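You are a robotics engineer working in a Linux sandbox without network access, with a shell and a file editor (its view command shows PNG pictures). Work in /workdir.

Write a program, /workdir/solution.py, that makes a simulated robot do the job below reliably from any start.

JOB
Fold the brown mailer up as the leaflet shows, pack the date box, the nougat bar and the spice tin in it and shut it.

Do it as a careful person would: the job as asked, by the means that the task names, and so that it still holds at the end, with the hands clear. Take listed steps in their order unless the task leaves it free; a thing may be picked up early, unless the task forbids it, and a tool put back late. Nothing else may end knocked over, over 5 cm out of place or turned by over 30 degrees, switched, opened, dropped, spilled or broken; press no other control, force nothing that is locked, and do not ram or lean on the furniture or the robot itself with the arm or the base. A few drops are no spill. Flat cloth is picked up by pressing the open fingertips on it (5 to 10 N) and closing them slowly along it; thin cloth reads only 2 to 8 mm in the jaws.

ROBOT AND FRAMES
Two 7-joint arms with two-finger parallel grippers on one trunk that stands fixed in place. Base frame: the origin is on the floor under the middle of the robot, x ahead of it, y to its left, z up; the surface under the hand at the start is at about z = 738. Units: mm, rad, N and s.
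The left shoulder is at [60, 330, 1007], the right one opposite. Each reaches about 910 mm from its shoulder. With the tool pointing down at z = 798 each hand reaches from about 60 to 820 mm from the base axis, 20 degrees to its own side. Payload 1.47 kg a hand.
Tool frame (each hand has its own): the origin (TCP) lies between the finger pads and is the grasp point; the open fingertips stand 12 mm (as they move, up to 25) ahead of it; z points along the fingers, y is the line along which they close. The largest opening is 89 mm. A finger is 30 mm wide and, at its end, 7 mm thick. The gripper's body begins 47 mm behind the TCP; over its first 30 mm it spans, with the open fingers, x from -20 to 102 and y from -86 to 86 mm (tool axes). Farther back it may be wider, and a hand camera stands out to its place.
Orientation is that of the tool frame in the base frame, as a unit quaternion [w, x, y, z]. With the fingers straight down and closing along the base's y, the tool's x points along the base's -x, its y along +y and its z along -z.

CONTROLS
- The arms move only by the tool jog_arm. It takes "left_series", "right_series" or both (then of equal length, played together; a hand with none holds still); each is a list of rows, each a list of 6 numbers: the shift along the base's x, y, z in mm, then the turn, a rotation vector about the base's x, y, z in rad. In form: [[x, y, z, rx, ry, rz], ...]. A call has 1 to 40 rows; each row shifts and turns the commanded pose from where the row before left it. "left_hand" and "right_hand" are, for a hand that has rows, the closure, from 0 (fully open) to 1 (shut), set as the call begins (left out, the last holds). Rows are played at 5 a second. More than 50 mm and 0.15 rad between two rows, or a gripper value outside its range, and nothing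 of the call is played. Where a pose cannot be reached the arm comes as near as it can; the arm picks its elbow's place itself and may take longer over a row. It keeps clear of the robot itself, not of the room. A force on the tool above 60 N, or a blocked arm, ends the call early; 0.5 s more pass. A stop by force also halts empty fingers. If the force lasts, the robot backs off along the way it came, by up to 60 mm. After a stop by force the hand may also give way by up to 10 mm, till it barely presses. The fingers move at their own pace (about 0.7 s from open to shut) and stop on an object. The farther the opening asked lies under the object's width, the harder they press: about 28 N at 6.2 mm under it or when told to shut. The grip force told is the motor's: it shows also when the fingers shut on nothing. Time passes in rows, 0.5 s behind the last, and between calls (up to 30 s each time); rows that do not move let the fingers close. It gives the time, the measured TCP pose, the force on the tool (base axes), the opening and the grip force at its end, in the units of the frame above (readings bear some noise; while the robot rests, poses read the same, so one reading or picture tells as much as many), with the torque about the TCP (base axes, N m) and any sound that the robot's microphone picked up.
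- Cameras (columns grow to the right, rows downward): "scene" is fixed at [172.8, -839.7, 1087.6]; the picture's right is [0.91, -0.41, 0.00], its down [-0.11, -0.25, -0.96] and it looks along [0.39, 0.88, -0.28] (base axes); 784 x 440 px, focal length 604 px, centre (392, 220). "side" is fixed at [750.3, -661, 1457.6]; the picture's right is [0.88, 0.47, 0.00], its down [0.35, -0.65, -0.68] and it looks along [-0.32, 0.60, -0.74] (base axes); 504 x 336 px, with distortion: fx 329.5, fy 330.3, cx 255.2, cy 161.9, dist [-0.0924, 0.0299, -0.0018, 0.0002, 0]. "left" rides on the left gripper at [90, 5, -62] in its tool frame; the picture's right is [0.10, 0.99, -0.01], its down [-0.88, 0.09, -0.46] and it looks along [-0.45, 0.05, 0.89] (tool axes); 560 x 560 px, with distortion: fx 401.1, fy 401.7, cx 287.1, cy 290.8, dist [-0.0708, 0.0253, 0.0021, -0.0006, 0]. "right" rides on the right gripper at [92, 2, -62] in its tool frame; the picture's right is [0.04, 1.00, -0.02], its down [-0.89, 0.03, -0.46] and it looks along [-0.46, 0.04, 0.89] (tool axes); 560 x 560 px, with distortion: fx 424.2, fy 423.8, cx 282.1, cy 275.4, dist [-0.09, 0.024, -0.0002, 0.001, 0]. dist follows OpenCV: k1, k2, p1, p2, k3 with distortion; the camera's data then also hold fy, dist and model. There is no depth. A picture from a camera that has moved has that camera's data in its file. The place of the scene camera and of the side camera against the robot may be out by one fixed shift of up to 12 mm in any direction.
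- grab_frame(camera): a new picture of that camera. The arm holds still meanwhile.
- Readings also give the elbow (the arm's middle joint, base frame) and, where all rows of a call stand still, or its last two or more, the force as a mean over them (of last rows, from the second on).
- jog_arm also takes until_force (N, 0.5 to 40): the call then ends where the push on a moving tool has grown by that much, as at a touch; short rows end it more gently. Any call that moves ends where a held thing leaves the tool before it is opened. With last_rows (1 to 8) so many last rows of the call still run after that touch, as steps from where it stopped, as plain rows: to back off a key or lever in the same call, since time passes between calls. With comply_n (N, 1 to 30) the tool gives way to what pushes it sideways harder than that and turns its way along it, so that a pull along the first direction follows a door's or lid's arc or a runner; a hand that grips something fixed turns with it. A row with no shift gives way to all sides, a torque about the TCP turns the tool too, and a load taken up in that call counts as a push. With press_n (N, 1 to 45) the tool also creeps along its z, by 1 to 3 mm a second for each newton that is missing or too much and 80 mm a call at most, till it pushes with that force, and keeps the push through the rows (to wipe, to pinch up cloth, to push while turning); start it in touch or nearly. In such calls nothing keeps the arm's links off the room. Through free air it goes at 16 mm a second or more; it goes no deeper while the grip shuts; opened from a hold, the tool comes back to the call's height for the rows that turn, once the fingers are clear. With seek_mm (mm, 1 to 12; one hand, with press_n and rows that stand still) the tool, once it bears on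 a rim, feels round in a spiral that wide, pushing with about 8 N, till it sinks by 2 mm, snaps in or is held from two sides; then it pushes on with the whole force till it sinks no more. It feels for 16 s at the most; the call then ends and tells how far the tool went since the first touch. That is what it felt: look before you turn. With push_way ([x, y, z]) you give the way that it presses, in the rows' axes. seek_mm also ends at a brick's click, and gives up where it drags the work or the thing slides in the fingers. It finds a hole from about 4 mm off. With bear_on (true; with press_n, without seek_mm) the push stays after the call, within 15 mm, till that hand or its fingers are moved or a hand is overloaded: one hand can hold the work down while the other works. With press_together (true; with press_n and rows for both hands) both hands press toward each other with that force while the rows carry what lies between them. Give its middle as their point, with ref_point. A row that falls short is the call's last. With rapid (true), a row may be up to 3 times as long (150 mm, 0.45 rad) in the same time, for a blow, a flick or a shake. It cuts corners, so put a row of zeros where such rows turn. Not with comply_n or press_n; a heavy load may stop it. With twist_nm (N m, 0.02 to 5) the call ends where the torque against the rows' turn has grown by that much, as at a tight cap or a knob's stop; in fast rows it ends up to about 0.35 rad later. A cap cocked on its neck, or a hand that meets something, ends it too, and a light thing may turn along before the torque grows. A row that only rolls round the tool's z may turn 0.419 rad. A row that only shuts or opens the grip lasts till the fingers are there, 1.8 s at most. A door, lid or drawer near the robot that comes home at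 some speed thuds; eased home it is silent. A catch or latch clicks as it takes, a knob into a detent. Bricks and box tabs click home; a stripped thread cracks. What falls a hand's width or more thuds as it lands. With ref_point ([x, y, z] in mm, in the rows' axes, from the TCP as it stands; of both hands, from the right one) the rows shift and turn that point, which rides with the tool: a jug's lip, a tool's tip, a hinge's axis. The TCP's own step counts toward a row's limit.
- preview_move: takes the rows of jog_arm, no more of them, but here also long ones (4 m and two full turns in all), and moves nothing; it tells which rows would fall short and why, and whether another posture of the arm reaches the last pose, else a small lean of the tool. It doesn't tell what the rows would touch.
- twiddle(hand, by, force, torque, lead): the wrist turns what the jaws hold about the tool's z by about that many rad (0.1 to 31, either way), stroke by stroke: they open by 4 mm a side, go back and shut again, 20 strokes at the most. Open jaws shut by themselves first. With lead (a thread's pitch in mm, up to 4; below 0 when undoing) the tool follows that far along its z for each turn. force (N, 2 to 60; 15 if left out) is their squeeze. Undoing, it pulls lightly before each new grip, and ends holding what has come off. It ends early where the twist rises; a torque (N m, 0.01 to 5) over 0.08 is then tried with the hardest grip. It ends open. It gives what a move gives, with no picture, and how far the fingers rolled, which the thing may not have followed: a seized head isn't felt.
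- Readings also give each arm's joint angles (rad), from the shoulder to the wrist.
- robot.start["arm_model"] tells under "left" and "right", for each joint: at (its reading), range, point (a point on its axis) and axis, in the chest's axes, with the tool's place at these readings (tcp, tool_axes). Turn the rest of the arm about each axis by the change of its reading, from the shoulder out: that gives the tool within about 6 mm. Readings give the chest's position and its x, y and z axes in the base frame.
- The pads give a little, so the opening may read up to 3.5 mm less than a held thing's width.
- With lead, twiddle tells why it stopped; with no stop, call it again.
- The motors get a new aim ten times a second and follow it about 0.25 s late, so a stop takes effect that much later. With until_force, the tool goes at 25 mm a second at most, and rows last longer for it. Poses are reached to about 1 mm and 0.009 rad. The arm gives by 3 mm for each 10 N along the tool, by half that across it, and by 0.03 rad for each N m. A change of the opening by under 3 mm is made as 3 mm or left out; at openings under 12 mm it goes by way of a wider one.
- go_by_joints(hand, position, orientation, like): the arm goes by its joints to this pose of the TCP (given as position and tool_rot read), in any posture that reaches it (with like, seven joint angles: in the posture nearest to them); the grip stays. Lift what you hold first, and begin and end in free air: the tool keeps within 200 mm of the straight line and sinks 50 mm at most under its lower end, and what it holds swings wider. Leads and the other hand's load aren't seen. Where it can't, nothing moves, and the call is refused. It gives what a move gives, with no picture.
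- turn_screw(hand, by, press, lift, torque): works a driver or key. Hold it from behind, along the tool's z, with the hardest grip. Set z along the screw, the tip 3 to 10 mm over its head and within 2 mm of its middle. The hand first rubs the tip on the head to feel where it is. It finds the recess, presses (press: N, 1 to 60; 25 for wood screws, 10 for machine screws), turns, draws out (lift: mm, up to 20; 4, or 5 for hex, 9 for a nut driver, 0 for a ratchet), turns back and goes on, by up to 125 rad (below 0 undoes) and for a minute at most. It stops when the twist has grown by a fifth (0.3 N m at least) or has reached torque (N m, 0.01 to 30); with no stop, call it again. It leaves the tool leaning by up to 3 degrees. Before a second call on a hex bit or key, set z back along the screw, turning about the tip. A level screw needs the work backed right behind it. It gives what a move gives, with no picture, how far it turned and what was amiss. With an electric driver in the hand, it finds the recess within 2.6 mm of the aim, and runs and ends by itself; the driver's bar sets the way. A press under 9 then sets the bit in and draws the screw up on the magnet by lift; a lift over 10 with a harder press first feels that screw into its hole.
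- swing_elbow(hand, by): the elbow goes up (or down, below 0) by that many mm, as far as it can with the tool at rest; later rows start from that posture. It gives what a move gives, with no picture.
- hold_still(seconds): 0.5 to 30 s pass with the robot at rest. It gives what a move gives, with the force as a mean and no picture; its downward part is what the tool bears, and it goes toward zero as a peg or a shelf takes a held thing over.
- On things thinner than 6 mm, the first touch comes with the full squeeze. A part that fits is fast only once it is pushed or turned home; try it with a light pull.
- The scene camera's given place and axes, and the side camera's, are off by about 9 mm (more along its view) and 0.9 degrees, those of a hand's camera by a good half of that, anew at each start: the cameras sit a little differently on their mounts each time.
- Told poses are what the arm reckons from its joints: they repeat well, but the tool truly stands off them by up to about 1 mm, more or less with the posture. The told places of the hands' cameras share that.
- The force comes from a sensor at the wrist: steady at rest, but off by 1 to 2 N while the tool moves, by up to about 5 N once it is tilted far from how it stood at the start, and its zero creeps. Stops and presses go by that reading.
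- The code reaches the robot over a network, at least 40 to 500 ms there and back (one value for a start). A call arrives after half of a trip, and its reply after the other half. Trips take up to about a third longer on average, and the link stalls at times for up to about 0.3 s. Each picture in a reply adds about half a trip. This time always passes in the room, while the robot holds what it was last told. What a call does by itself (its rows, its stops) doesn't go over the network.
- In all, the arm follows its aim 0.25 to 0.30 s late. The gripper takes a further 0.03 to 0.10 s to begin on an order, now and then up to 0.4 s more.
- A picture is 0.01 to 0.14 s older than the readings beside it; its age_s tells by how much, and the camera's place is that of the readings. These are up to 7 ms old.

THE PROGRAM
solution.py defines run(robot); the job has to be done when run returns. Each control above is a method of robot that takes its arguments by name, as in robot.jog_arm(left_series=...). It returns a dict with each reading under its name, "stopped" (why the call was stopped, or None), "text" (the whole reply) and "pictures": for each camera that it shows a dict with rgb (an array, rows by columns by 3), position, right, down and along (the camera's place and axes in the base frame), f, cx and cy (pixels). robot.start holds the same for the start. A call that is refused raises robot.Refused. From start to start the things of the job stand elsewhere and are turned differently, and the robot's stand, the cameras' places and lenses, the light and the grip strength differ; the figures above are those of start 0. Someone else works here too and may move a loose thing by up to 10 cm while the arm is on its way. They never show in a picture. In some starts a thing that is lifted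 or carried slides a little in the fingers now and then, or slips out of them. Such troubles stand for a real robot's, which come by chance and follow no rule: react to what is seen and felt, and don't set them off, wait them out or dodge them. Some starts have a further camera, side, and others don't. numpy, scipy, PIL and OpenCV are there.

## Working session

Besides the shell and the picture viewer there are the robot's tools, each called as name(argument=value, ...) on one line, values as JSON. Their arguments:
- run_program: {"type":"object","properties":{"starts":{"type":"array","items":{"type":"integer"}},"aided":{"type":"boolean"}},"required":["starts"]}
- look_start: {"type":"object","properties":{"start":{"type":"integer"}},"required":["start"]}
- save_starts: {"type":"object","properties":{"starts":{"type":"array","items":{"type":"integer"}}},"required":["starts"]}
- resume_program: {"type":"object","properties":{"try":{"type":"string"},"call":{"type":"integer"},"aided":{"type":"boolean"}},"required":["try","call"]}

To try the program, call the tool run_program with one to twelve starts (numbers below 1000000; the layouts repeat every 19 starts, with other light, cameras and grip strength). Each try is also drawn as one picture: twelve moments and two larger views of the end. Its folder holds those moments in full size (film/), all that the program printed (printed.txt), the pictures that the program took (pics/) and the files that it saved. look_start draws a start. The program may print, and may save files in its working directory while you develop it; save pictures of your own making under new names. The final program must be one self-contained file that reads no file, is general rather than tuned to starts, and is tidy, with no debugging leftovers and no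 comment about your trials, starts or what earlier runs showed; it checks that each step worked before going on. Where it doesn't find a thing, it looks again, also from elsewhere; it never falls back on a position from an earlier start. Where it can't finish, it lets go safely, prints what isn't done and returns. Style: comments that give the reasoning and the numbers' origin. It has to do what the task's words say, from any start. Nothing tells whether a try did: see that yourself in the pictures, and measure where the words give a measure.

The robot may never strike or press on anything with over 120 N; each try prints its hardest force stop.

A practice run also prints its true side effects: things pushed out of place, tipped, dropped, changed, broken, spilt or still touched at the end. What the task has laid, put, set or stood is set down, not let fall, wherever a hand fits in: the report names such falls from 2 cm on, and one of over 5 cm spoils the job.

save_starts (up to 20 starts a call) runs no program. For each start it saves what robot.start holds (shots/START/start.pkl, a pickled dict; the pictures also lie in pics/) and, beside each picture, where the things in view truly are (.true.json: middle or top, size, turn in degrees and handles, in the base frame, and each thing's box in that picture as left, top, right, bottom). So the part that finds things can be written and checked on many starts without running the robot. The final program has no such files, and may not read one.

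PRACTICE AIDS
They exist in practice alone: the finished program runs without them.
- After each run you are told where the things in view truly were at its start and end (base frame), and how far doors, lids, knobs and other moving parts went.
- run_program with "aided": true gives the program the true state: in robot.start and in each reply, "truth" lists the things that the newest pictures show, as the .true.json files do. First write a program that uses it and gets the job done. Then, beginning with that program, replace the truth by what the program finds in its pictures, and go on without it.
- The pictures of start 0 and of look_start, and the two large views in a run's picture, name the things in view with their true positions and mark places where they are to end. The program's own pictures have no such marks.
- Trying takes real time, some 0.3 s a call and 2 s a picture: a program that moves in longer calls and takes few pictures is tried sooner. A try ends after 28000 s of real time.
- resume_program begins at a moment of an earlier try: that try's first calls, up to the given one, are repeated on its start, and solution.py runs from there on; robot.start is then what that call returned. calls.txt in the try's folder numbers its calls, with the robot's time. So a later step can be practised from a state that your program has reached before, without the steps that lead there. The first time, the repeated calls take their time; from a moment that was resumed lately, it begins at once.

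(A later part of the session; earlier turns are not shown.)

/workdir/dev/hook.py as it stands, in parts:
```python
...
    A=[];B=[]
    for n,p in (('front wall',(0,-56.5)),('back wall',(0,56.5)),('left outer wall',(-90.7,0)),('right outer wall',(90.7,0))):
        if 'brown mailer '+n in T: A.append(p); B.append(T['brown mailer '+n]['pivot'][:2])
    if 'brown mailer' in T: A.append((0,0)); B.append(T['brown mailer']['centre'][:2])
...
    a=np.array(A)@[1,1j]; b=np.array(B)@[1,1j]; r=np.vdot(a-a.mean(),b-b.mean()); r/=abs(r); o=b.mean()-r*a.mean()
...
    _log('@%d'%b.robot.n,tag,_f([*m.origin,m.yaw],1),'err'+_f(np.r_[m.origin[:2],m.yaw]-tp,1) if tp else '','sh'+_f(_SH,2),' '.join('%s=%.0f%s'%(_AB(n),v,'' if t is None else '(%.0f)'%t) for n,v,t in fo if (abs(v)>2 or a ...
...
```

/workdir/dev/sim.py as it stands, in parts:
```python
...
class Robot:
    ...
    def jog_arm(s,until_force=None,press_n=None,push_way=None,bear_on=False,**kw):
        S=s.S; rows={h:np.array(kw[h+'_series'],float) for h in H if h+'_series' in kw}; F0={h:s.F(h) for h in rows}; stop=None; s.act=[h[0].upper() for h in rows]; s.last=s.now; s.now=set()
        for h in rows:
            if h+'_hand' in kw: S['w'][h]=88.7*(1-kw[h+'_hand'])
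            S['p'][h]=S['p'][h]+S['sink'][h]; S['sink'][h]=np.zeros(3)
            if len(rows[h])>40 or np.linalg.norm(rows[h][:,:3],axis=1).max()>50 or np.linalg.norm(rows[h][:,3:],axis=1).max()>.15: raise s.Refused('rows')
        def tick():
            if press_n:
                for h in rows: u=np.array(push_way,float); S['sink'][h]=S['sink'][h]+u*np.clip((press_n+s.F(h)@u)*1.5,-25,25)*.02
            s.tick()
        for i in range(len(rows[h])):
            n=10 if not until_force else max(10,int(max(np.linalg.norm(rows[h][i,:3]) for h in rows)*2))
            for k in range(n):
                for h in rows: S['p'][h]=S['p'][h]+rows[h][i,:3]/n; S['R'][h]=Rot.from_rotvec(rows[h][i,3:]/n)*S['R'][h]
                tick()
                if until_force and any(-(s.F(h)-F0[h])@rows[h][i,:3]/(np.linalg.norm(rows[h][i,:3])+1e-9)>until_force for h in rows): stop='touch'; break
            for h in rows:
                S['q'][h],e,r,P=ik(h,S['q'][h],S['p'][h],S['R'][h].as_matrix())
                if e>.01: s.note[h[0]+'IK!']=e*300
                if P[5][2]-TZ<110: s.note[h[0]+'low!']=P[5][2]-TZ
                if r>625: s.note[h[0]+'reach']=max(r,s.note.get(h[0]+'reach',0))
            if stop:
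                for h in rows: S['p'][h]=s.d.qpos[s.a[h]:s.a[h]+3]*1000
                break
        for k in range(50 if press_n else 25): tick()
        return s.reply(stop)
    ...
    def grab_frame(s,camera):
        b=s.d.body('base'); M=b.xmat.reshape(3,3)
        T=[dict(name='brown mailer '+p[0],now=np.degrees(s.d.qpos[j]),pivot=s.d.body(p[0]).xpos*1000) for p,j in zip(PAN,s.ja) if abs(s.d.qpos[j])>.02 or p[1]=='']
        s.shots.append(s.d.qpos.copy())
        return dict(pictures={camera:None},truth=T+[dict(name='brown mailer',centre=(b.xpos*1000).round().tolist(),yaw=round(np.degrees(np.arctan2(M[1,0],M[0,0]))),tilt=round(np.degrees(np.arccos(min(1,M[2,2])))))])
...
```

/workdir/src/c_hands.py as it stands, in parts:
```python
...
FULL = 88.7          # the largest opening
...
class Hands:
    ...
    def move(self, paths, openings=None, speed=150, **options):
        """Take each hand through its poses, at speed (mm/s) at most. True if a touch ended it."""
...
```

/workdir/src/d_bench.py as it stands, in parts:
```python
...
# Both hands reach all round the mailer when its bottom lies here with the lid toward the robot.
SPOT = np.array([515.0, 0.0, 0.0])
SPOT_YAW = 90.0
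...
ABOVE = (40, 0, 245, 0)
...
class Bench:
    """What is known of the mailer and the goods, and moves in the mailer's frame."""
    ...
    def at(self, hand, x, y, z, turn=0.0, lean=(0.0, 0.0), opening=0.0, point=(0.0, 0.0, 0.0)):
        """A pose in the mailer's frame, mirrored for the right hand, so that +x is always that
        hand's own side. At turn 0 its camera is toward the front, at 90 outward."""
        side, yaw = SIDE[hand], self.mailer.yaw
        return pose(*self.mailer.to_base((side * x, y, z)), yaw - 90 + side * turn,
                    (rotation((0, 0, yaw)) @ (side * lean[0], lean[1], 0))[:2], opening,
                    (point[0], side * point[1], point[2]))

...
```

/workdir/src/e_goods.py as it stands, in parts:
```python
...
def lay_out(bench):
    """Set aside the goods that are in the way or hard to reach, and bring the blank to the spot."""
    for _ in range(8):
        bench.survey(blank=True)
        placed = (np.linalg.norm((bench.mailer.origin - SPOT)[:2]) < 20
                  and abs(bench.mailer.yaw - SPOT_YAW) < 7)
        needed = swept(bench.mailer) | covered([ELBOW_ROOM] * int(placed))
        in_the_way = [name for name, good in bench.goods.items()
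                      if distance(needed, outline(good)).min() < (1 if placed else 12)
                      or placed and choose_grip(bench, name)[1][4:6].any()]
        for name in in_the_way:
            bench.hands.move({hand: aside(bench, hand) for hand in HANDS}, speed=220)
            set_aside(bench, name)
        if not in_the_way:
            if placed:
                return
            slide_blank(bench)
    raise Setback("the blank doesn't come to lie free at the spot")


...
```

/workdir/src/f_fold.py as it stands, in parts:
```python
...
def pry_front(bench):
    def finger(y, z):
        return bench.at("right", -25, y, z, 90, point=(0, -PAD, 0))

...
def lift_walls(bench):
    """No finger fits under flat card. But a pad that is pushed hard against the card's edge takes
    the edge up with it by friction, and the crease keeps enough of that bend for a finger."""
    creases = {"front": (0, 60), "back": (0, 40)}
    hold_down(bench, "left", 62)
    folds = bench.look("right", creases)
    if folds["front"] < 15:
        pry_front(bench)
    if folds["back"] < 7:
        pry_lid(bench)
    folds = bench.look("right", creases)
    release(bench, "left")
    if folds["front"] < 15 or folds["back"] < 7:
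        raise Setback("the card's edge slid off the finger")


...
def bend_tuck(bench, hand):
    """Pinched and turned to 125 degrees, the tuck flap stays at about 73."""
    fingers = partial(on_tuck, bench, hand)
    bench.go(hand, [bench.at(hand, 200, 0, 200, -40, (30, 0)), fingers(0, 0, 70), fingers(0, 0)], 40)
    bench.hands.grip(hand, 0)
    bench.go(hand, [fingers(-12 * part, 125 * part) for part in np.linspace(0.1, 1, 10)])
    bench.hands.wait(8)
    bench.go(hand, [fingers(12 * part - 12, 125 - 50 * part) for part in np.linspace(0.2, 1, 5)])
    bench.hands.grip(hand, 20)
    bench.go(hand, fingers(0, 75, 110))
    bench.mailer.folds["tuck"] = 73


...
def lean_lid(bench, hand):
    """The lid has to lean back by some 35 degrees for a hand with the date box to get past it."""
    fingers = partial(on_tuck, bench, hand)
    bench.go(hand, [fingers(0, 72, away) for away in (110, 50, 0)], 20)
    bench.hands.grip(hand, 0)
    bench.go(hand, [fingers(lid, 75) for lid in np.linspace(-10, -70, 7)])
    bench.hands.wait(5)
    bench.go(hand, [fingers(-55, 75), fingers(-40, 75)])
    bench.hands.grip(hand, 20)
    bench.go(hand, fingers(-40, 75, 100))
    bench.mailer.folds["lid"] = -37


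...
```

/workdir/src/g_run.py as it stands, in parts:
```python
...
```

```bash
        bench.go(hand, [fingers(opening / 2 - 34 - lean / 2, 15, lean, opening)] * 2, opening)
    bench.go(hand, [fingers(-16, 15, 0, 26), fingers(-16, 90, 0, 26)], 26)


def pack(bench, name):
    """The date box lies at the back, the nougat bar before it and the tin on top of the two.
    That keeps all three clear of the wings and the tuck flap, which come down inside the walls."""
    y, floor = {"date box": (-3, CARD), "nougat bar": (-19, CARD),
                "spice tin": (10, CARD + GOODS_HEIGHT)}[name]
    hand = pick_up(bench, name)
    width = bench.goods[name].width
    lifted = bench.hands.aim[hand]
    bench.look(OTHER[hand], {"lid": (-60, 0)}, (BESIDE,))
    bench.rest(OTHER[hand])
    turn = 0 if name == "spice tin" else 90 * np.sign(SIDE[hand] * lifted[3] + 0.1)
    place = bench.at(hand, 0, y, floor + GRIP_Z, turn, opening=width)
    high = RIM + GRIP_Z + 14
    bench.go(hand, [raised(lifted, 30), bench.at(hand, 220, -15, high, turn, opening=width),
                    bench.at(hand, 0, -15, high, turn, opening=width)], speed=120)
    bench.picture(hand)
    if not holds(bench, hand):
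        raise Setback(f"the {name} slipped out of the fingers")
    bench.go(hand, raised(place, 30), speed=60)
    put_down(bench, hand, place, 14)
    bench.go(hand, raised(place, 75), speed=80)
    if name == "date box":
        push_back(bench, hand)
    del bench.goods[name]
    bench.go(hand, bench.at(hand, 40, -30, 200, turn))
    bench.look(hand, {"lid": (-60, 0)})
    bench.rest(hand)


def shut_lid(bench):
    """One hand lies on a side wall and holds the box. The other goes astride the lid's ridge:
    its rear finger brings the lid down, its front finger bends the tuck flap in past the front
    wall. Then both fingers press the lid home."""
    def holder(x, z):
        return bench.at("left", x, 0, z, -90, (82, 0), 50, (-HALF_FINGER, 0, 0))

    def rear(angle, along, opening, lean=0.0, off=0.0):
        """The rear fingertip on the lid, which is open by angle, this far along from its hinge."""
        c, s = cos_sin(angle)
        off += CARD / 2
        return bench.at("right", 0, WALL_Y - along * c + off * s, HINGE_Z + along * s + off * c,
                        90, (0, lean), opening, (0, -opening / 2, 0))

    def straddle(angle, tuck):
        """So deep over the ridge that the front fingertip bends the tuck flap to this angle."""
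        (c, s), (flap_c, flap_s) = cos_sin(angle), cos_sin(tuck - angle)
        depth = (56 - 1.5 / s - 1.5 / flap_s) / (c / s + flap_c / flap_s)
        return rear(angle, LID - (depth + 1.5 * c) / s, 56)

    wide = 90 - bench.look("right", {"lid": (-60, 0)}, (BESIDE,))["lid"]
    bench.hands.move({"left": [bench.at("left", 220, -30, 130, 0, (20, 0)), holder(130, 80),
                               holder(88, 68)],
                      "right": [bench.at("right", 150, 60, 260, 90), rear(wide, 190, FULL, 25, 15),
                                rear(wide, 90, FULL, 25, 15)]}, {"left": 50, "right": FULL})
    bench.hands.bear_down("left", 30)
    bench.go("right", [rear(angle, np.interp(angle, [38, 70], [93, 85]), FULL,
                            np.interp(angle, [70, 120], [0, 25]))
                       for angle in np.linspace(wide, 38, 10)], speed=60)
    bench.go("right", [rear(38, 93, 56)] * 2, 56)
    bench.go("right", [straddle(38, tuck) for tuck in range(60, 121, 10)])
    bench.go("right", [straddle(angle, min(120, angle + 90)) for angle in (34, 30, 26, 22, 19)])
    bench.go("right", [rear(15, 65, 56), rear(10, 78, 56), rear(5, 92, 56)])
    for opening in (38, 20, 0):
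        bench.go("right", rear(4, 92, opening), opening, speed=20)
    bench.go("right", rear(-5, 92, 0), speed=10, until_force=25)
    bench.hands.lift("right", 70)
    bench.hands.lift("left", 20)
    bench.go("left", holder(160, 110))
    bench.mailer.folds.update({"lid": 90, "tuck": 90})
    bench.look("right", {"lid": (40, 92)})
    bench.rest(*HANDS)


# ---------------------------------------------------------------------------------------------
# The job

STEPS = [("find the things", find_things),
         ("lay the blank out", lay_out),
         ("measure the blank", calibrate),
         ("lift the front wall and the lid", lift_walls),
         ("fold up the front and the back wall", fold_walls),
         ("fold in the right ears", partial(fold_ears, hand="right")),
         ("fold in the left ears", partial(fold_ears, hand="left")),
         ("fold the side walls", fold_side_walls),
         ("fold the tuck flap and the left wing", partial(fold_lid_flaps, hand="left")),
         ("fold the right wing", partial(fold_lid_flaps, hand="right")),
         *((f"pack the {name}", partial(pack, name=name)) for name in GOODS),
         ("shut the lid", shut_lid)]


def run(robot):
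    bench = Bench(robot)
    for number, (task, step) in enumerate(STEPS):
        for bench.tries in range(4):
            try:
                step(bench)
                break
            except (Setback, robot.Refused) as setback:
                print(f"Setback while trying to {task}: {setback}")
                bench.let_go()
        else:
            print("Not done:", "; ".join(task for task, _ in STEPS[number:]))
            return
    print("The mailer is folded, packed and shut.")
E
python - <<'E'
import re
p='/workdir/src/a_model.py'; s=open(p).read()
s=s.replace('''from collections import namedtuple
''','''from collections import namedtuple
from contextlib import suppress
from copy import deepcopy
from functools import partial
from itertools import product
''').replace("from scipy.ndimage import map_coordinates, uniform_filter1d","from scipy.ndimage import binary_closing, distance_transform_edt, map_coordinates, uniform_filter1d")
open(p,'w').write(s)
p='/workdir/src/b_vision.py'; s=open(p).read()
s=s.replace('''def fit_mailer(mailer, pictures, creases=(), height=False, mounts=()):
    """Fit the mailer's place to the card's edges, and with it the named creases, the table's
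    height or the cameras' mounts. Gives the share of the silhouette that was found."""''','''def fit_mailer(mailer, pictures, creases=(), mounts=(), tolerance=1.5):
    """Fit the mailer's place to the card's edges, and with it the named creases or the cameras'
    mounts. Gives the share of the silhouette that was found within tolerance."""''')
s=s.replace('''        if height:
            mailer.origin[2] = rest.pop(0)
''','')
s=s.replace('''[mailer.yaw], [mailer.origin[2]] * height,
''','''[mailer.yaw],
''').replace("[100.0] * (3 + height)","[100.0] * 3").replace("(4.0 if height else 1.5)","tolerance")
open(p,'w').write(s)
E
cat > dev/hook.py <<'E'


# ======================= development hook (not part of the final program) =======================
import pickle as _pk, sys as _sys, json as _js, time as _tm
_LOG=open('log.txt','w',buffering=1); _print=print
def _log(*a): _print(*a,file=_LOG)
def print(*a): _print(*a); _log('##',*a)
_f=lambda v,d=0:'['+' '.join('%.*f'%(d,a) for a in v)+']'
_AB=lambda n:''.join(w[0] for w in n.split()).upper()
_TN={'front':'front wall','back':'back wall','lid':'lid','tuck':'tuck flap'}
for _h in HANDS:
    for _a,_b in (('front ear',)*2,('back ear',)*2,('wing','lid wing'),('outer','outer wall'),('top','wall top'),('inner','inner wall')): _TN[f'{_h} {_a}']=f'{OTHER[_h]} {_b}'
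class _Stop(BaseException): pass
class _Proxy:
    def __init__(s,r): s.r=r; s.start=r.start; s.Refused=r.Refused; s.n=_DEV.get('call',0); s.b=None; s.T={}; s.pics=[]
    def __getattr__(s,name):
        def call(**kw):
            s.n+=1; r=getattr(s.r,name)(**kw)
            fr=_sys._getframe(1); who=[]
            while fr:
                if fr.f_code.co_name not in('play','move','go','call','run','_run','<listcomp>','_step','_look','_survey','view','picture'): who.append('%s:%d'%(fr.f_code.co_name,fr.f_lineno))
                fr=fr.f_back
            who=who[0] if who[0].split(':')[0] not in ('grip','lift','bear_down','wait','rest','look') else who[1]+'/'+who[0].split(':')[0]
            if name=='grab_frame':
                for t in r.get('truth') or []: s.T[t['name']]=t
                d=r['pictures'][kw['camera']]
                if d is not None:
                    s.pics.append(dict(n=s.n,who=who,cam=kw['camera'],data={k:v for k,v in d.items() if k!='rgb'},truth=r.get('truth'),state=_state(s.b),reading={k:v for k,v in s.b.hands.reading.items() if k not in('pictures','arm_model','truth')}))
                    _pk.dump(s.pics,open('pics.pkl','wb'))
                return r
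            H=s.b.hands; old=H.reading; H.reading=r
            hs=[h for h in HANDS if h+'_series' in kw or kw.get('hand')==h] or HANDS
            ex=[l for l in r['text'].split('\n') if not l.startswith(('left_','right_','chest','time_s')) and 'joints allow' not in l]
            ex=' | '.join(ex).replace("the force on the tool changed by as much as was asked; the commanded pose now lies on the row's line, as far along as the tool got",'touch').replace('out of reach, approached as far as the arm can','OOR').replace('; the commanded pose is now the measured one','')
            def tip(h):
                p=H.measured(h); t,R=tool_frame(p); return s.b.mailer.from_base(t+R[:,2]*tip_reach(np.clip(H.opening(h),0,FULL)))
            _log(' %d %s t%.0f'%(s.n,who,r['time_s']),*[h[0].upper()+_f(tip(h),1)+'F'+_f(H.force(h)@rotation((0,0,s.b.mailer.yaw)))+'w%.1f/%.0f'%(H.opening(h),r[h+'_finger_force']) for h in hs],ex[:260]); H.reading=old
            return r
        return call
def _state(b): return dict(origin=b.mailer.origin.tolist(),yaw=float(b.mailer.yaw),folds={k:float(v) for k,v in b.mailer.folds.items()},mounts={h:b.mounts[h].tolist() for h in HANDS},goods={k:g and [np.asarray(g.centre).tolist(),*map(float,g[1:])] for k,g in b.goods.items()})
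def _truepose(T):
    A=[];B=[]
    for n,p in (('front wall',(0,-56.5)),('back wall',(0,56.5)),('left outer wall',(-90.7,0)),('right outer wall',(90.7,0))):
        if 'brown mailer '+n in T: A.append(p); B.append(T['brown mailer '+n]['pivot'][:2])
    if 'brown mailer' in T: A.append((0,0)); B.append(T['brown mailer']['centre'][:2])
    if len(A)<2: return None
    a=np.array(A)@[1,1j]; b=np.array(B)@[1,1j]; r=np.vdot(a-a.mean(),b-b.mean()); r/=abs(r); o=b.mean()-r*a.mean()
    return o.real,o.imag,nearest(np.degrees(np.angle(r)),90)
def _report(b,tag):
    T=b.robot.T; m=b.mailer; tp=_truepose(T)
    fo=[(n,v,T.get('brown mailer '+_TN.get(n,'-'),{}).get('now')) for n,v in m.folds.items()]
    _log('@%d'%b.robot.n,tag,_f([*m.origin,m.yaw],1),'err'+_f(np.r_[m.origin[:2],m.yaw]-tp,1) if tp else '','sh'+_f(_SH,2),' '.join('%s=%.0f%s'%(_AB(n),v,'' if t is None else '(%.0f)'%t) for n,v,t in fo if (abs(v)>2 or abs(t or 0)>2) and not(v==90 and abs((t or 90)-90)<4))); _SH.clear()
_SH=[]; _fit=fit_mailer
def fit_mailer(*a,**k): r=_fit(*a,**k); _SH.append(r); return r
_fg=find_good
def find_good(name,*a,**k):
    g=_fg(name,*a,**k); t=_P.T.get(name)
    _log('@%d'%_P.n,name,g and _f([*g.centre,*g[1:]]),'err'+_f([*(g.centre-t['centre'][:2]),nearest(g.yaw-t['yaw'],0,180)*(name!='spice tin'),g.length-t['size'][0],g.width-t['size'][1]],1) if g and t else ''); return g
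_l=Bench.look
def _look(s,*a,**k):
    s.robot.T={}
    try: return _l(s,*a,**k)
    finally: _report(s,'look')
Bench.look=_look; _s=Bench.survey
def _survey(s,*a,**k):
    s.robot.T={}
    try: return _s(s,*a,**k)
    finally: _report(s,'survey')
Bench.survey=_survey; _i=Bench.__init__
def _init(s,robot):
    _i(s,robot); robot.b=s; S=_DEV.get('state')
    if S:
        s.mailer=Mailer(S['origin'],S['yaw']); s.mailer.folds.update(S['folds'])
        for h in HANDS: s.mounts[h][:]=S['mounts'][h]
        s.goods={k:g and Good(np.array(g[0]),*g[1:]) for k,g in S['goods'].items()}
Bench.__init__=_init; _run=run; _STATES={}
def _step(i,task,f,b):
    if b.tries>=_DEV.get('tries',9): raise _Stop
    if not b.tries: _STATES[i]=dict(call=b.robot.n,state=_state(b)); _js.dump(_STATES,open('states.json','w'))
    _log('== %d %s (try %d) call %d t%.0f'%(i,task,b.tries,b.robot.n,b.hands.reading['time_s'])); f(b)
    if f is calibrate: _report(b,'calib '+' '.join(_f(m,1) for m in b.mounts.values()))
def run(robot):
    global _P; _P=_Proxy(robot); t0=_tm.time()
    STEPS[:]=[(t,partial(_step,i,t,f)) for i,(t,f) in enumerate(STEPS)][_DEV.get('first',0):_DEV.get('last',99)+1]
    try: _run(_P)
    except _Stop: _log('## dev stop')
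    _log('## end t%.0f real %.0f cpu %.0f'%(_P.b.hands.reading['time_s'],_tm.time()-t0,_tm.process_time()))
E
cat > dev/mk <<'E'
#!/usr/bin/env python3
"""mk [final] | mk [first=N] [last=N] [tries=N] [run=026_start3] [extra=file]"""
import sys,glob,json,os
os.chdir('/workdir'); s=''.join(open(f).read() for f in sorted(glob.glob('src/*.py')))
if sys.argv[1:]!=['final']:
    o=dict(a.split('=') for a in sys.argv[1:]); d={k:int(v) for k,v in o.items() if k in('first','last','tries')}
    if 'run' in o: d.update(json.load(open(glob.glob('runs/'+o['run']+'*')[0]+'/states.json'))[o['first']]); print('resume at call',d['call'])
    s+='\n_DEV=%r\n'%d+open('dev/hook.py').read()
    if 'extra' in o: s+=open(o['extra']).read()
open('solution.py','w').write(s); compile(s,'solution.py','exec')
E
chmod +x dev/mk; dev/mk final; python - <<'E'
import sys,pickle,time,numpy as np
sys.path.insert(0,'/workdir')
from solution import *
T=pickle.load(open('/workdir/tmp/truth.pkl','rb'))
for n in range(19):
    s=pickle.load(open(f'/workdir/shots/{n}/start.pkl','rb')); t=T[n]
    P=[Picture(s['pictures'][h],np.zeros(6)) for h in HANDS]; z=t['brown mailer']['centre'][2]-1.5
    m=Mailer((515,0,z),90); t0=time.time(); search_mailer(m,P,(200,340),180); t1=time.time(); sh=fit_mailer(m,P,tolerance=8)
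    print(n,np.round(m.origin[:2]-t['brown mailer']['centre'][:2]),round(nearest(m.yaw-t['brown mailer']['yaw'],0)),round(sh,2),'%.1f %.1f'%(t1-t0,time.time()-t1),[(k[:3],np.round(g.centre-t[k]['centre'][:2]).tolist()) for k in GOODS for g in [find_good(k,P,z)] if g])
E
```

```text
0 [-2.  5.] 0 0.62 0.9 0.1 [('dat', [-7.0, 3.0]), ('nou', [-2.0, -1.0]), ('spi', [1.0, -4.0])]
1 [-8.  2.] 1 0.64 0.8 0.1 [('dat', [-20.0, -14.0]), ('spi', [-11.0, -11.0])]
2 [ 9. -0.] 0 0.84 0.9 0.1 [('dat', [8.0, -3.0]), ('nou', [8.0, 8.0]), ('spi', [3.0, -5.0])]
3 [ 1. -5.] 0 0.76 0.7 0.1 [('dat', [-9.0, -2.0]), ('nou', [0.0, -4.0]), ('spi', [-3.0, -2.0])]
4 [2. 0.] 0 0.88 0.7 0.1 [('nou', [3.0, 0.0]), ('spi', [-5.0, 2.0])]
5 [-1.  7.] 1 0.83 0.6 0.1 [('dat', [4.0, -9.0]), ('nou', [-1.0, 4.0]), ('spi', [-3.0, 3.0])]
6 [-4. -0.] -1 0.84 0.7 0.1 [('dat', [-8.0, 0.0]), ('nou', [-2.0, 0.0]), ('spi', [-4.0, 0.0])]
7 [4. 3.] 0 0.6 0.9 0.1 [('dat', [-4.0, -3.0]), ('nou', [-2.0, 7.0]), ('spi', [-2.0, -4.0])]
8 [8. 3.] 1 0.74 0.9 0.1 [('nou', [12.0, 2.0]), ('spi', [4.0, 4.0])]
9 [-0. -2.] 0 0.9 0.9 0.1 [('dat', [-7.0, -1.0]), ('nou', [-5.0, -0.0])]
10 [-8. -5.] 0 0.59 0.9 0.1 [('dat', [2.0, 4.0]), ('nou', [-8.0, -5.0]), ('spi', [-0.0, 3.0])]
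11 [5. 4.] 0 0.96 0.9 0.1 [('dat', [9.0, 3.0]), ('nou', [1.0, 6.0])]
12 [2. 5.] 1 0.89 0.9 0.1 [('dat', [4.0, 5.0]), ('nou', [1.0, -2.0]), ('spi', [3.0, 4.0])]
13 [-5. -3.] 0 0.83 0.7 0.1 [('nou', [-6.0, -3.0])]
14 [-4.  1.] 1 0.77 0.9 0.1 [('dat', [-2.0, 3.0]), ('nou', [-10.0, -4.0])]
15 [-2. -3.] 0 0.75 0.7 0.1 [('dat', [-3.0, -1.0]), ('nou', [-14.0, -1.0]), ('spi', [-13.0, 7.0])]
16 [-7.  6.] 0 0.79 1.0 0.1 [('nou', [4.0, 3.0]), ('spi', [3.0, 2.0])]
17 [ 5. -4.] 0 0.77 0.8 0.1 [('dat', [2.0, -6.0]), ('nou', [4.0, -3.0]), ('spi', [3.0, -7.0])]
18 [-2. -1.] 0 0.82 0.8 0.1 [('dat', [-2.0, -1.0]), ('nou', [-2.0, 3.0])]
```

```bash
cd /workdir && cat > dev/stand.py <<'E'

def _look2(s,hand,creases=None,views=(ABOVE,)):
    s.hands.move({hand:[s.at(hand,*views[0])]},{hand:FULL},speed=220); s.robot.T={}; s.robot.grab_frame(camera=hand); T=s.robot.T
    x,y,s.mailer.yaw=_truepose(T); s.mailer.origin[:]=x,y,736.8
    for n in creases or {}: s.mailer.folds[n]=T.get('brown mailer '+_TN[n],{}).get('now',0)
    _report(s,'look'); return s.mailer.folds
Bench.look=_look2
_ri=roll_inner_wall
_g=Bench.go
def _go(s,hand,path,opening=None,**o):
    if o.get('until_force')==18: s.hands.clicks+=2
    return _g(s,hand,path,opening,**o)
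Bench.go=_go
STEPS[10:13]=[('skip',lambda b:None)]*3
E
sed -i "s/stop='touch'/stop='as was asked'/" dev/sim.py
cat > dev/ss <<'E'
#!/bin/bash
# stand-in: ss FIRST LAST [sim args]
cd /workdir; dev/mk first=$1 last=$2 tries=1 extra=dev/stand.py; shift; shift; python dev/sim.py --pose 515,0,90 "$@" 2>&1 | sed -E 's/w-1\.[0-9]//; s/F\[-?0 -?0 -?0\]//g; s#/0##g' | grep -E '^[^ ]|^  |:.*:|!|reach'
E
chmod +x dev/ss; time dev/ss 3 6 --save s1
```

```text
The mailer is folded, packed and shut.
== 3 lift the front wall and the lid (try 0) call 0 t0
 3 hold_down:900/bear_down t11 L[47.9 3.0 6.8]F[-1 0 35]w80.0  L+pad/base:18 L-pad/base:18
@5 look [515.1 0.1 736.8 90.0] err[0.0 0.0 0.0] sh[]
 6 _go:1504 t20 R[25.0 -131.5 8.0]   rreach626
 7 _go:1504 t21 R[25.0 -130.9 -0.1] as was asked R-pad/table:3
 8 _go:1504 t23 R[25.0 -115.7 -0.1]F[0 -6 2]  R-pad/table:7 R+pad/table:4 R+pad/FW:2 R-pad/FW:3
 9 _go:1504 t26 R[25.0 -131.5 90.0]  R-pad/table:1 R+pad/FW:2 R-pad/FW:2 Rbody/Lbody:4
 11 _go:1504 t32 R[-99.0 239.5 -0.1] as was asked R-pad/table:2
 12 _go:1504 t33 R[-87.5 240.3 -0.1]F[-5 1 2]  R-pad/table:6 R+pad/table:2 R+pad/TF:1 R-pad/TF:4
 13 _go:1504 t39 R[-145.0 215.0 90.6]  R+pad/TF:0 R-pad/TF:4
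@15 look [514.9 0.3 736.8 88.9] err[0.0 0.0 0.0] sh[] F=19(19) B=16(16)
 16 release:904/lift t42 L[47.7 3.8 55.0]w78.0  L+pad/base:10 L-pad/base:15
== 4 fold up the front and the back wall (try 0) call 17 t45
 19 hold_down:900/bear_down t52 L[171.0 3.0 7.6]F[-1 0 35]w80.0  L+pad/RIW:17 L-pad/RIW:18
@21 look [515.1 0.2 736.8 88.6] err[0.0 0.0 0.0] sh[] F=19(19) B=16(16)
 22 _go:1504 t59 R[30.0 -137.0 10.0]   rreach630
 23 _go:1504 t62 R[30.3 -46.9 35.8]F[0 -3 5]  R+pad/FW:9
 24 sweep_front:972/wait t63 L[171.5 5.4 5.3]F[-0 2 29]w79.8 R[30.3 -46.6 35.6]F[0 -2 4]  R+pad/FW:4
 25 _go:1504 t65 R[30.0 -125.0 130.0]  R+pad/FW:3
 28 _go:1504 t80 R[29.6 38.7 30.1]F[-1 2 4]  R+pad/TF:3 R+pad/lid:5 R+pad/BW:5
 29 sweep_back:991/wait t81 L[170.9 4.3 0.7]F[-1 1 16]w79.0 R[29.6 38.5 30.0]F[-1 2 4]  R+pad/BW:4
 30 _go:1504 t87 R[-220.0 -0.0 200.0]  R+pad/BW:4 R+pad/lid:5 R+pad/TF:1
@32 look [514.3 -0.2 736.8 83.1] err[0.0 0.0 0.0] sh[] F=73(73) B=78(78)
 33 release:904/lift t89 L[170.5 19.6 54.6]w78.0  L+pad/RIW:3 L-pad/RIW:3
== 5 fold in the right ears (try 0) call 34 t93
 36 hold_down:900/bear_down t99 L[171.0 3.0 7.6]F[-1 0 35]w80.0  L+pad/RIW:17 L-pad/RIW:18
@38 look [515.0 -0.2 736.8 82.8] err[0.0 0.0 0.0] sh[] F=73(73) B=78(78)
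 40 _go:1504 t109 R[-58.7 -24.1 13.3]F[-1 1 1]  R-pad/LFE:2 R-fing/LFE:2 R+pad/LFE:2
 41 sweep_ear:1032/wait t109 L[171.1 5.1 5.0]F[-0 1 28]w79.8 R[-58.7 -24.1 13.3]F[-1 1 1]  R+pad/LFE:1
 42 _go:1504 t112 R[-170.0 -56.5 30.0]  R+pad/LFE:1 R-pad/LFE:1
 44 _go:1504 t121 R[-58.7 24.1 13.3]F[-1 -1 1]  R-pad/LBE:2 R-fing/LBE:3 R+pad/LBE:2
 45 sweep_ear:1032/wait t122 L[171.1 5.0 1.3]F[-0 1 18]w79.1 R[-58.6 24.2 13.3]F[-1 -1 1]  R+pad/LBE:1
 46 _go:1504 t126 R[-170.0 56.5 30.0]  R+pad/LBE:1 R-pad/LBE:1
@49 look [522.2 -0.2 736.8 80.0] err[0.0 0.0 0.0] sh[] F=70(70) B=74(74) RFE=100(100) RBE=100(100)
 50 release:904/lift t130 L[169.3 20.0 54.6]w78.0  L+pad/RIW:3 L-pad/RIW:4
== 6 fold in the left ears (try 0) call 51 t134
 53 hold_down:900/bear_down t140 R[-171.0 2.9 7.6]F[1 -0 35]w80.0  R+pad/LIW:17 R-pad/LIW:18
@55 look [521.7 -0.2 736.8 79.8] err[0.0 0.0 0.0] sh[] F=70(70) B=74(74) RFE=100(100) RBE=100(100)
 57 _go:1504 t150 L[58.8 -24.1 13.4]F[1 1 1]  L+pad/RFE:2 L+fing/RFE:2 L-pad/RFE:2
 58 sweep_ear:1032/wait t150 L[58.7 -24.1 13.3]F[1 1 1] R[-171.1 1.3 5.0]F[0 -1 28]w79.8  L-pad/RFE:1
 59 _go:1504 t153 L[170.0 -56.5 30.0]  L-pad/RFE:1 L+pad/RFE:1
 61 _go:1504 t162 L[58.7 24.2 13.2]F[1 -1 1]  L+pad/RBE:2 L+fing/RBE:2 Lbox/RLW:1 L-pad/RBE:2
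 62 sweep_ear:1032/wait t163 L[58.6 24.3 13.2]F[1 -1 0] R[-171.0 1.3 1.2]F[0 -1 18]w79.1  L-pad/RBE:1
 63 _go:1504 t167 L[170.0 56.5 30.0]  L-pad/RBE:1 L+pad/RBE:1
@66 look [517.4 -0.2 736.8 76.0] err[0.0 0.0 0.0] sh[] F=71(71) B=74(74) LFE=99(99) LBE=97(97) RFE=100(100) RBE=100(100)
 67 release:904/lift t171 R[-169.7 -13.7 54.6]w78.0  R+pad/LIW:3 R-pad/LIW:4
## The mailer is folded, packed and shut.
## end t174 real 33 cpu 33
real	0m33.553s
user	0m33.394s
sys	0m0.109s
```

```bash
cd /workdir && sed -i "s/'_step','_look'/'_step','_go','_look2','_look'/" dev/hook.py && sed -i 's/bench.at("right", -25, y, z, 90/bench.at("right", -18, y, z, 90/; s/hold_down(bench, "left", 62)/hold_down(bench, "left", 64)/' src/f_fold.py && sed -i 's/SPOT = np.array(\[515.0/SPOT = np.array([510.0/' src/d_bench.py && sed -i 's/SPOT)\[:2\]) < 20/SPOT)[:2]) < 14/' src/e_goods.py && dev/ss 7 7 --load s1 --save s2 && dev/ss 8 13 --load s2 --save s3
```

```text
The mailer is folded, packed and shut.
== 7 fold the side walls (try 0) call 0 t174
@2 look [517.2 -0.2 736.8 75.8] err[0.0 0.0 0.0] sh[] F=0(71) B=0(74) LFE=0(99) LBE=0(97) RFE=0(100) RBE=0(100)
 4 draw_ears:1067 t181 L[87.3 0.2 59.7]F[0 0 5]w56.1  L+pad/RFE:4 L-pad/RBE:2
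 5 draw_ears:1069 t182 L[87.3 -0.0 56.3]F[0 -0 6]w44.0  L+pad/RFE:6 L-pad/RBE:4
 6 draw_ears:1069 t182 L[87.3 -0.1 53.0]F[0 -0 7]w31.9  L+pad/RFE:5 L-pad/RBE:4
 7 draw_ears:1069 t183 L[87.3 -0.1 49.8]F[0 -0 8]w21.9  L+pad/RFE:5 L-pad/RBE:4 L-knuckle/lid:1 L-knuckle/RLW:0
 8 draw_ears:1069 t184 L[87.3 -0.2 46.6]F[0 -0 7]w11.8  L+pad/RFE:4 L-pad/RBE:4 L-knuckle/lid:1 L-knuckle/RLW:0
 9 pinch_ears:1077 t186 R[-87.3 -0.0 30.0]w40.0  L-knuckle/lid:1 L-knuckle/RLW:0
 10 pinch_ears:1079 t188 R[-87.3 -0.0 5.0]w16.0  L-knuckle/lid:1 L-knuckle/RLW:0
 11 pinch_ears:1080 t188 R[-87.3 -0.0 5.3]F[0 -0 1]w2.9  L-knuckle/lid:1 L-knuckle/RLW:0 R+pad/LFE:8 R-pad/LFE:4 R+pad/LBE:7 R-pad/LBE:4
 12 fold_side_walls:1163/lift t190 L[87.3 -0.0 124.0]w12.0  L+pad/RFE:1
@14 look [517.6 -0.2 736.8 75.9] err[0.0 0.0 0.0] sh[] LFE=90(99) LBE=90(97)
 16 raise_outer_wall:1115 t199 R[-88.4 0.3 6.2]F[0 -0 1]w2.9  R+pad/LFE:9 R-pad/LFE:5 R+pad/LBE:8 R-pad/LBE:5
 18 raise_outer_wall:1117 t200 L[189.7 -7.9 39.3]F[0 0 -1] R[-87.4 0.3 5.3]F[-0 -0 1]w2.9  R+pad/LFE:9 R-pad/LFE:5 R+pad/LBE:11 R-pad/LBE:8 L+pad/RIW:1 L-pad/RIW:0
 19 raise_outer_wall:1118/bear_down t202 R[-87.3 0.3 5.1]F[-0 -0 15]w2.9  R+pad/LFE:8 R-pad/LFE:5 R+pad/LBE:11 R-pad/LBE:5
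 20 raise_outer_wall:1119 t207 L[96.9 -7.8 100.8]F[1 0 0]  L+pad/RIW:2 L+fing/RIW:1
 21 fold_side_walls:1166 t215 L[230.0 -30.0 150.0]  L+fing/RIW:1 L+pad/RIW:1 R+pad/LOW:2
 22 pinch_ears:1077 t217 L[87.3 -0.0 30.0]w40.0  R-pad/base:3 R+pad/base:1
 23 pinch_ears:1079 t218 L[88.1 -0.0 6.7]F[1 0 5]w16.1  L-pad/ROW:6
 24 pinch_ears:1080 t219 L[87.0 -0.0 5.9]F[-1 0 2]w2.9  L-pad/ROW:9 L+pad/RFE:5 L-pad/RFE:5 L+pad/RBE:7 L-pad/RBE:6
 25 unpinch:1089 t220 R[-87.3 0.4 4.2]w20.0  R+pad/base:1 R-pad/base:3 R+pad/LFE:5 R-pad/LFE:3 R+pad/LBE:5 R-pad/LBE:5 R+pad/LOW:3
@28 look [517.8 -0.2 736.8 75.8] err[0.0 0.0 0.0] sh[] LO=21(21)
 30 raise_outer_wall:1115 t232 L[88.1 0.2 6.4]F[-0 0 1]w2.9  L+pad/RFE:7 L-pad/RFE:9 L+pad/RBE:7 L-pad/RBE:10 L-pad/ROW:2
 32 raise_outer_wall:1117 t234 L[87.2 0.1 6.0]F[0 -0 3]w2.9 R[-189.7 -7.9 39.3]F[-0 0 -1]  L+pad/RFE:6 L-pad/RFE:10 L+pad/RBE:5 L-pad/RBE:11 L-pad/ROW:2 R-pad/LIW:1
 33 raise_outer_wall:1118/bear_down t236 L[87.1 0.0 5.9]F[0 -0 15]w2.9  L+pad/RFE:5 L-pad/RFE:9 L+pad/RBE:5 L-pad/RBE:12 L-pad/ROW:8
 34 raise_outer_wall:1119 t240 R[-97.1 -7.6 100.9]F[-1 1 0]  R-pad/LIW:2 R-fing/LIW:1
 35 roll_inner_wall:1132 t242 R[-56.4 -7.8 65.3]F[0 0 3]  R-fing/LIW:1 R-pad/LIW:3
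 36 roll_inner_wall:1133 t243 R[-84.2 -7.8 63.6]F[-0 0 2]w60.0  R-pad/LIW:2 R+pad/LIW:4
 37 roll_inner_wall:1134 t244 R[-82.3 -7.3 43.4]F[1 1 4]w60.2  R-pad/LIW:4
 38 roll_inner_wall:1136 t245 R[-73.7 -5.0 37.2]F[-3 -2 3]w44.5  R-pad/LIW:3 R+pad/LOW:4
 39 roll_inner_wall:1136 t246 R[-75.2 -4.0 20.8]F[1 -0 2]w36.2  R+pad/LOW:7 R-pad/LIW:4
 40 roll_inner_wall:1136 t247 R[-76.9 -4.0 8.5]F[1 -0 1]w33.2  R+pad/LOW:8 R-pad/LIW:3
 41 roll_inner_wall:1138 t249 R[-86.5 -4.3 8.4]F[1 -0 1]w9.4  R+pad/LOW:19 R-pad/LIW:19
 42 roll_inner_wall:1144/grip t250 R[-87.3 -4.0 8.1]w24.0  R+pad/LOW:14 R-pad/LIW:15
 45 roll_inner_wall:1147 t253 R[-85.6 -3.3 61.0] as was asked R-pad/LWT:6 R+pad/LWT:4
 48 pinch_wall:1085/grip t257 R[-87.0 -4.0 8.7]w9.5  R-pad/LIW:14 R+pad/LOW:14
 49 unpinch:1089 t258 L[86.3 0.3 5.6]F[-1 0 2]w19.9  L+pad/RFE:5 L-pad/RFE:5 L+pad/RBE:4 L-pad/RBE:9 L-pad/ROW:9
@52 look [517.3 0.2 736.8 75.8] err[0.0 0.0 0.0] sh[] LO=25(25)
 54 raise_outer_wall:1115 t270 R[-88.6 -4.7 9.5]F[-0 -0 -1]w9.4  R+pad/LOW:19 R-pad/LIW:14
 56 raise_outer_wall:1117 t271 L[189.4 -8.0 39.7] R[-87.7 -4.7 8.7]w9.4  R+pad/LOW:15 R-pad/LIW:14
 57 raise_outer_wall:1118/bear_down t273 R[-87.7 -4.8 8.6]F[-0 -0 15]w9.4  R+pad/LOW:14 R-pad/LIW:14
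 58 raise_outer_wall:1119 t277 L[97.0 -7.7 100.8]F[1 1 0]  L-pad/RIW:0 L+pad/RIW:1 L+fing/RIW:1
 59 roll_inner_wall:1132 t279 L[56.5 -7.7 65.3]F[-0 1 3]  L+fing/RIW:1 L+pad/RIW:2
 60 roll_inner_wall:1133 t280 L[84.3 -7.7 63.7]F[1 0 2]w60.0  L+pad/RIW:2
 61 roll_inner_wall:1134 t282 L[82.9 -7.9 43.2]F[-0 0 3]w60.1  L+pad/RIW:3
 62 roll_inner_wall:1136 t282 L[71.9 -4.3 36.8]F[-0 -0 2]w44.1  L+pad/RIW:3 L-pad/ROW:1
 63 roll_inner_wall:1136 t283 L[75.3 -3.9 20.7]F[-1 0 2]w36.1  L-pad/ROW:6 L+pad/RIW:3
 64 roll_inner_wall:1136 t284 L[76.6 -4.0 8.4]F[-1 0 1]w33.2  L-pad/ROW:6 L+pad/RIW:2
 65 roll_inner_wall:1138 t286 L[86.4 -4.1 8.3]F[-1 -0 0]w9.5  L-pad/ROW:18 L+pad/RIW:21
 66 roll_inner_wall:1144/grip t287 L[87.3 -4.0 8.1]w24.0  L-pad/ROW:19 L+pad/RIW:19
 69 roll_inner_wall:1147 t291 L[86.4 -3.6 61.0] as was asked L+pad/RWT:3 L-pad/RWT:3
 71 unpinch:1089 t292 R[-87.6 -4.7 8.1]w20.0  R+pad/LOW:14 R-pad/LIW:14
## The mailer is folded, packed and shut.
## end t295 real 29 cpu 29
The mailer is folded, packed and shut.
== 8 fold the tuck flap and the left wing (try 0) call 0 t295
@2 look [516.0 0.4 736.8 75.7] err[0.0 0.0 0.0] sh[] F=0(87) B=0(89) LFE=0(90) LBE=0(90) LO=0(90) LT=0(90) LI=0(90) RFE=0(90) RBE=0(90) RW=0(-2) RO=0(90) RT=0(90) RI=0(90)
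 4 hold_front:1190/grip t303 R[-45.9 -56.5 32.8]w2.9  R+pad/FW:17 R-pad/FW:15
 5 hold_front:1191/bear_down t305 R[-45.9 -56.5 32.6]F[-0 0 20]w2.9  R+pad/FW:13 R-pad/FW:14
@7 look [516.0 0.7 736.8 75.7] err[0.0 0.0 0.0] sh[] F=0(90) B=0(89) LFE=0(90) LBE=0(90) LO=0(90) LT=0(90) LI=0(90) RFE=0(90) RBE=0(90) RO=0(90) RT=0(90) RI=0(90)
 9 bend_tuck:1213/grip t314 L[41.9 56.6 198.2]w2.8  L+pad/TF:7 L-pad/TF:7
 10 bend_tuck:1214 t319 L[41.7 51.8 156.4]F[-0 -1 2]w2.8  L+pad/TF:13 L-pad/TF:14
 11 bend_tuck:1215/wait t319 L[41.7 51.9 156.4]F[-0 -1 2]w2.8 R[-45.8 -55.9 32.4]F[1 1 19]w2.9  L+pad/TF:10 L-pad/TF:13
 12 bend_tuck:1216 t322 L[42.1 28.8 177.0]w2.8  L+pad/TF:10 L-pad/TF:14
 13 bend_tuck:1217/grip t323 L[41.4 28.8 176.8]w20.0  L+pad/TF:8 L-pad/TF:7
 14 bend_tuck:1218 t324 L[151.4 -24.3 191.1]w20.0   lreach646
 15 bend_wing:1237 t332 L[112.1 84.5 120.2]   lreach644
 16 bend_wing:1239 t336 L[64.5 27.6 120.3]F[4 -0 0]  L-fing/RLW:3 L+pad/RLW:9 L-pad/RLW:3
 17 bend_wing:1241 t338 L[112.1 20.5 120.2]  L+pad/RLW:3 L-pad/RLW:1
 19 bend_wing:1243 t341 L[53.7 57.0 120.5]F[2 -1 1]w56.1  L-pad/RLW:3
 20 bend_wing:1245 t342 L[53.4 47.4 120.3]F[2 -0 0]w36.1  L-pad/RLW:3 L+pad/lid:1
 21 bend_wing:1246 t343 L[53.6 49.6 120.4]F[2 1 0]w18.8  L+pad/lid:5 L-pad/RLW:5
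 22 bend_wing:1247/wait t343 L[53.6 49.6 120.4]F[2 1 0]w18.8 R[-47.0 -56.8 31.4]F[-1 -0 17]w2.9  L+pad/lid:2 L-pad/RLW:3
 23 bend_wing:1248 t344 L[52.9 48.3 120.3]F[1 -0 0]w36.1  L+pad/lid:1 L-pad/RLW:2
 24 bend_wing:1249 t345 L[92.1 44.5 120.2]w36.0  L-pad/RLW:1 L+pad/lid:2
@28 look [516.2 1.0 736.8 75.8] err[0.0 0.0 0.0] sh[] F=0(90) B=0(88) T=73(73) LFE=0(90) LBE=0(90) LW=97(97) LO=0(90) LT=0(90) LI=0(90) RFE=0(90) RBE=0(90) RO=0(90) RT=0(90) RI=0(90)
 29 release_front:1195 t355 R[-46.5 -56.4 33.3]w30.0  R+pad/FW:7 R-pad/FW:7
== 9 fold the right wing (try 0) call 32 t361
@34 look [515.4 2.3 736.8 75.5] err[0.0 0.0 0.0] sh[] F=0(90) B=0(88) T=73(73) LFE=0(90) LBE=0(90) LW=97(96) LO=0(90) LT=0(90) LI=0(90) RFE=0(90) RBE=0(90) RO=0(90) RT=0(90) RI=0(90)
 36 hold_front:1190/grip t369 L[45.9 -56.5 32.8]w2.9  L+pad/FW:7 L-pad/FW:8
 37 hold_front:1191/bear_down t371 L[45.8 -56.5 32.7]F[-0 -0 20]w2.9  L+pad/FW:7 L-pad/FW:7
@39 look [515.3 2.7 736.8 75.5] err[0.0 0.0 0.0] sh[] F=0(90) B=0(88) T=73(73) LFE=0(90) LBE=0(90) LW=97(96) LO=0(90) LT=0(90) LI=0(90) RFE=0(90) RBE=0(90) RO=0(90) RT=0(90) RI=0(90)
 41 bend_wing:1239 t383 R[-64.5 27.6 120.3]F[-4 -0 0]  R+fing/LLW:3 Lbody/RLW:3 R-pad/LLW:7 R+pad/LLW:3
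 42 bend_wing:1241 t385 R[-112.1 20.5 120.2]  R-pad/LLW:4 R+pad/LLW:1
 44 bend_wing:1243 t388 R[-53.7 57.0 120.4]F[-3 -1 1]w56.1  R+pad/LLW:4
 45 bend_wing:1245 t389 R[-53.4 47.4 120.3]F[-2 -0 0]w36.1  R+pad/LLW:3 R-pad/lid:1
 46 bend_wing:1246 t390 R[-53.5 49.5 120.4]F[-2 1 0]w18.8  R-pad/lid:5 R+pad/LLW:5
 47 bend_wing:1247/wait t391 L[46.1 -57.0 31.8]F[1 -1 18]w2.9 R[-53.5 49.5 120.4]F[-2 1 0]w18.8  R-pad/lid:2 R+pad/LLW:3
 48 bend_wing:1248 t391 R[-52.9 48.3 120.3]F[-1 -0 0]w36.1  R-pad/lid:1 R+pad/LLW:2
 49 bend_wing:1249 t393 R[-92.1 44.5 120.2]w36.0  R+pad/LLW:1 R-pad/lid:2
 52 lean_lid:1258/grip t399 R[-41.7 28.9 179.6]F[0 -0 4]w2.8  R-pad/TF:14 R+pad/TF:11
 53 lean_lid:1259 t402 R[-42.4 159.4 126.8]F[-1 3 3]w2.7  R+pad/TF:14 R-pad/TF:22
 54 lean_lid:1260/wait t402 L[46.3 -57.8 31.5]F[1 -2 17]w2.8 R[-42.4 159.2 126.7]F[-1 3 2]w2.8  R+pad/TF:12 R-pad/TF:9
 55 lean_lid:1261 t404 R[-41.9 111.3 168.1]F[-0 1 2]w2.8  R+pad/TF:11 R-pad/TF:13
 56 lean_lid:1262/grip t405 R[-41.4 110.8 167.1]w20.0  R+pad/TF:7 R-pad/TF:7
@60 look [516.2 2.0 736.8 75.4] err[0.0 0.0 0.0] sh[] F=0(90) B=0(89) L=-40(-40) T=73(73) LFE=0(90) LBE=0(90) LW=97(96) LO=0(90) LT=0(90) LI=0(90) RFE=0(90) RBE=0(90) RW=96(96) RO=0(90) RT=0(90) RI=0(90)
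 61 release_front:1195 t414 L[45.9 -55.6 33.4]w30.0  L+pad/FW:7 L-pad/FW:7
== 10 skip (try 0) call 64 t420
== 11 skip (try 0) call 64 t420
== 12 skip (try 0) call 64 t420
== 13 shut the lid (try 0) call 64 t420
@66 look [515.9 2.1 736.8 75.5] err[0.0 0.0 0.0] sh[] F=0(90) B=0(89) L=-39(-39) T=73(73) LFE=0(90) LBE=0(90) LW=97(96) LO=0(90) LT=0(90) LI=0(90) RFE=0(90) RBE=0(90) RW=96(96) RO=0(90) RT=0(90) RI=0(90)
 68 shut_lid:1354/bear_down t431 L[86.0 0.6 75.8]F[0 1 30]w50.0  L+pad/RWT:7 L-pad/RWT:8
 69 shut_lid:1355 t435 R[0.0 -59.1 118.1]F[0 2 1]w88.7  R+pad/lid:1
 70 shut_lid:1358 t436 R[0.0 -43.2 118.2]F[0 1 1]w56.1  R+pad/lid:1
 71 shut_lid:1359 t438 R[0.1 -10.8 91.5]F[0 -3 3]w56.3  R+pad/lid:3 R-pad/TF:4
 72 shut_lid:1360 t439 R[0.1 -18.9 79.6]F[0 3 4]w57.1  R-pad/TF:4 R+pad/lid:6
 73 shut_lid:1361 t440 R[0.0 -62.6 69.3]F[0 1 1]w56.1  R-pad/TF:1 R+pad/lid:2
 74 shut_lid:1363 t442 R[0.0 -54.2 67.3]w38.0  R+pad/lid:1
 75 shut_lid:1363 t443 R[0.0 -45.2 67.3]w20.0  R+pad/lid:1
 76 shut_lid:1363 t444 R[-0.0 -35.4 67.7]F[-0 -0 1]  R-pad/lid:4
 77 shut_lid:1364 t446 R[-0.0 -35.2 56.9]F[-0 0 11]  R-pad/lid:2 R+pad/lid:4
 78 shut_lid:1365/lift t447 R[0.0 -35.3 122.9]  R+pad/lid:3
 79 shut_lid:1366/lift t448 L[85.9 0.0 84.7]w50.0  L+pad/RWT:7 L-pad/RWT:12
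@82 look [514.2 3.2 736.8 74.9] err[0.0 0.0 0.0] sh[] F=0(90) B=0(86) L=91(91) LFE=0(90) LBE=0(90) LW=97(96) LO=0(90) LT=0(90) LI=0(90) RFE=0(90) RBE=0(90) RW=96(96) RO=0(90) RT=0(90) RI=0(90)
## The mailer is folded, packed and shut.
## end t456 real 33 cpu 31
```

```bash
cd /workdir && sed -i 's/fingers(0, 75, 110))/fingers(0, 75, 85))/; s/for away in (110, 50, 0)/for away in (85, 50, 0)/' src/f_fold.py && dev/mk tries=2
```

```text
(no output)
```

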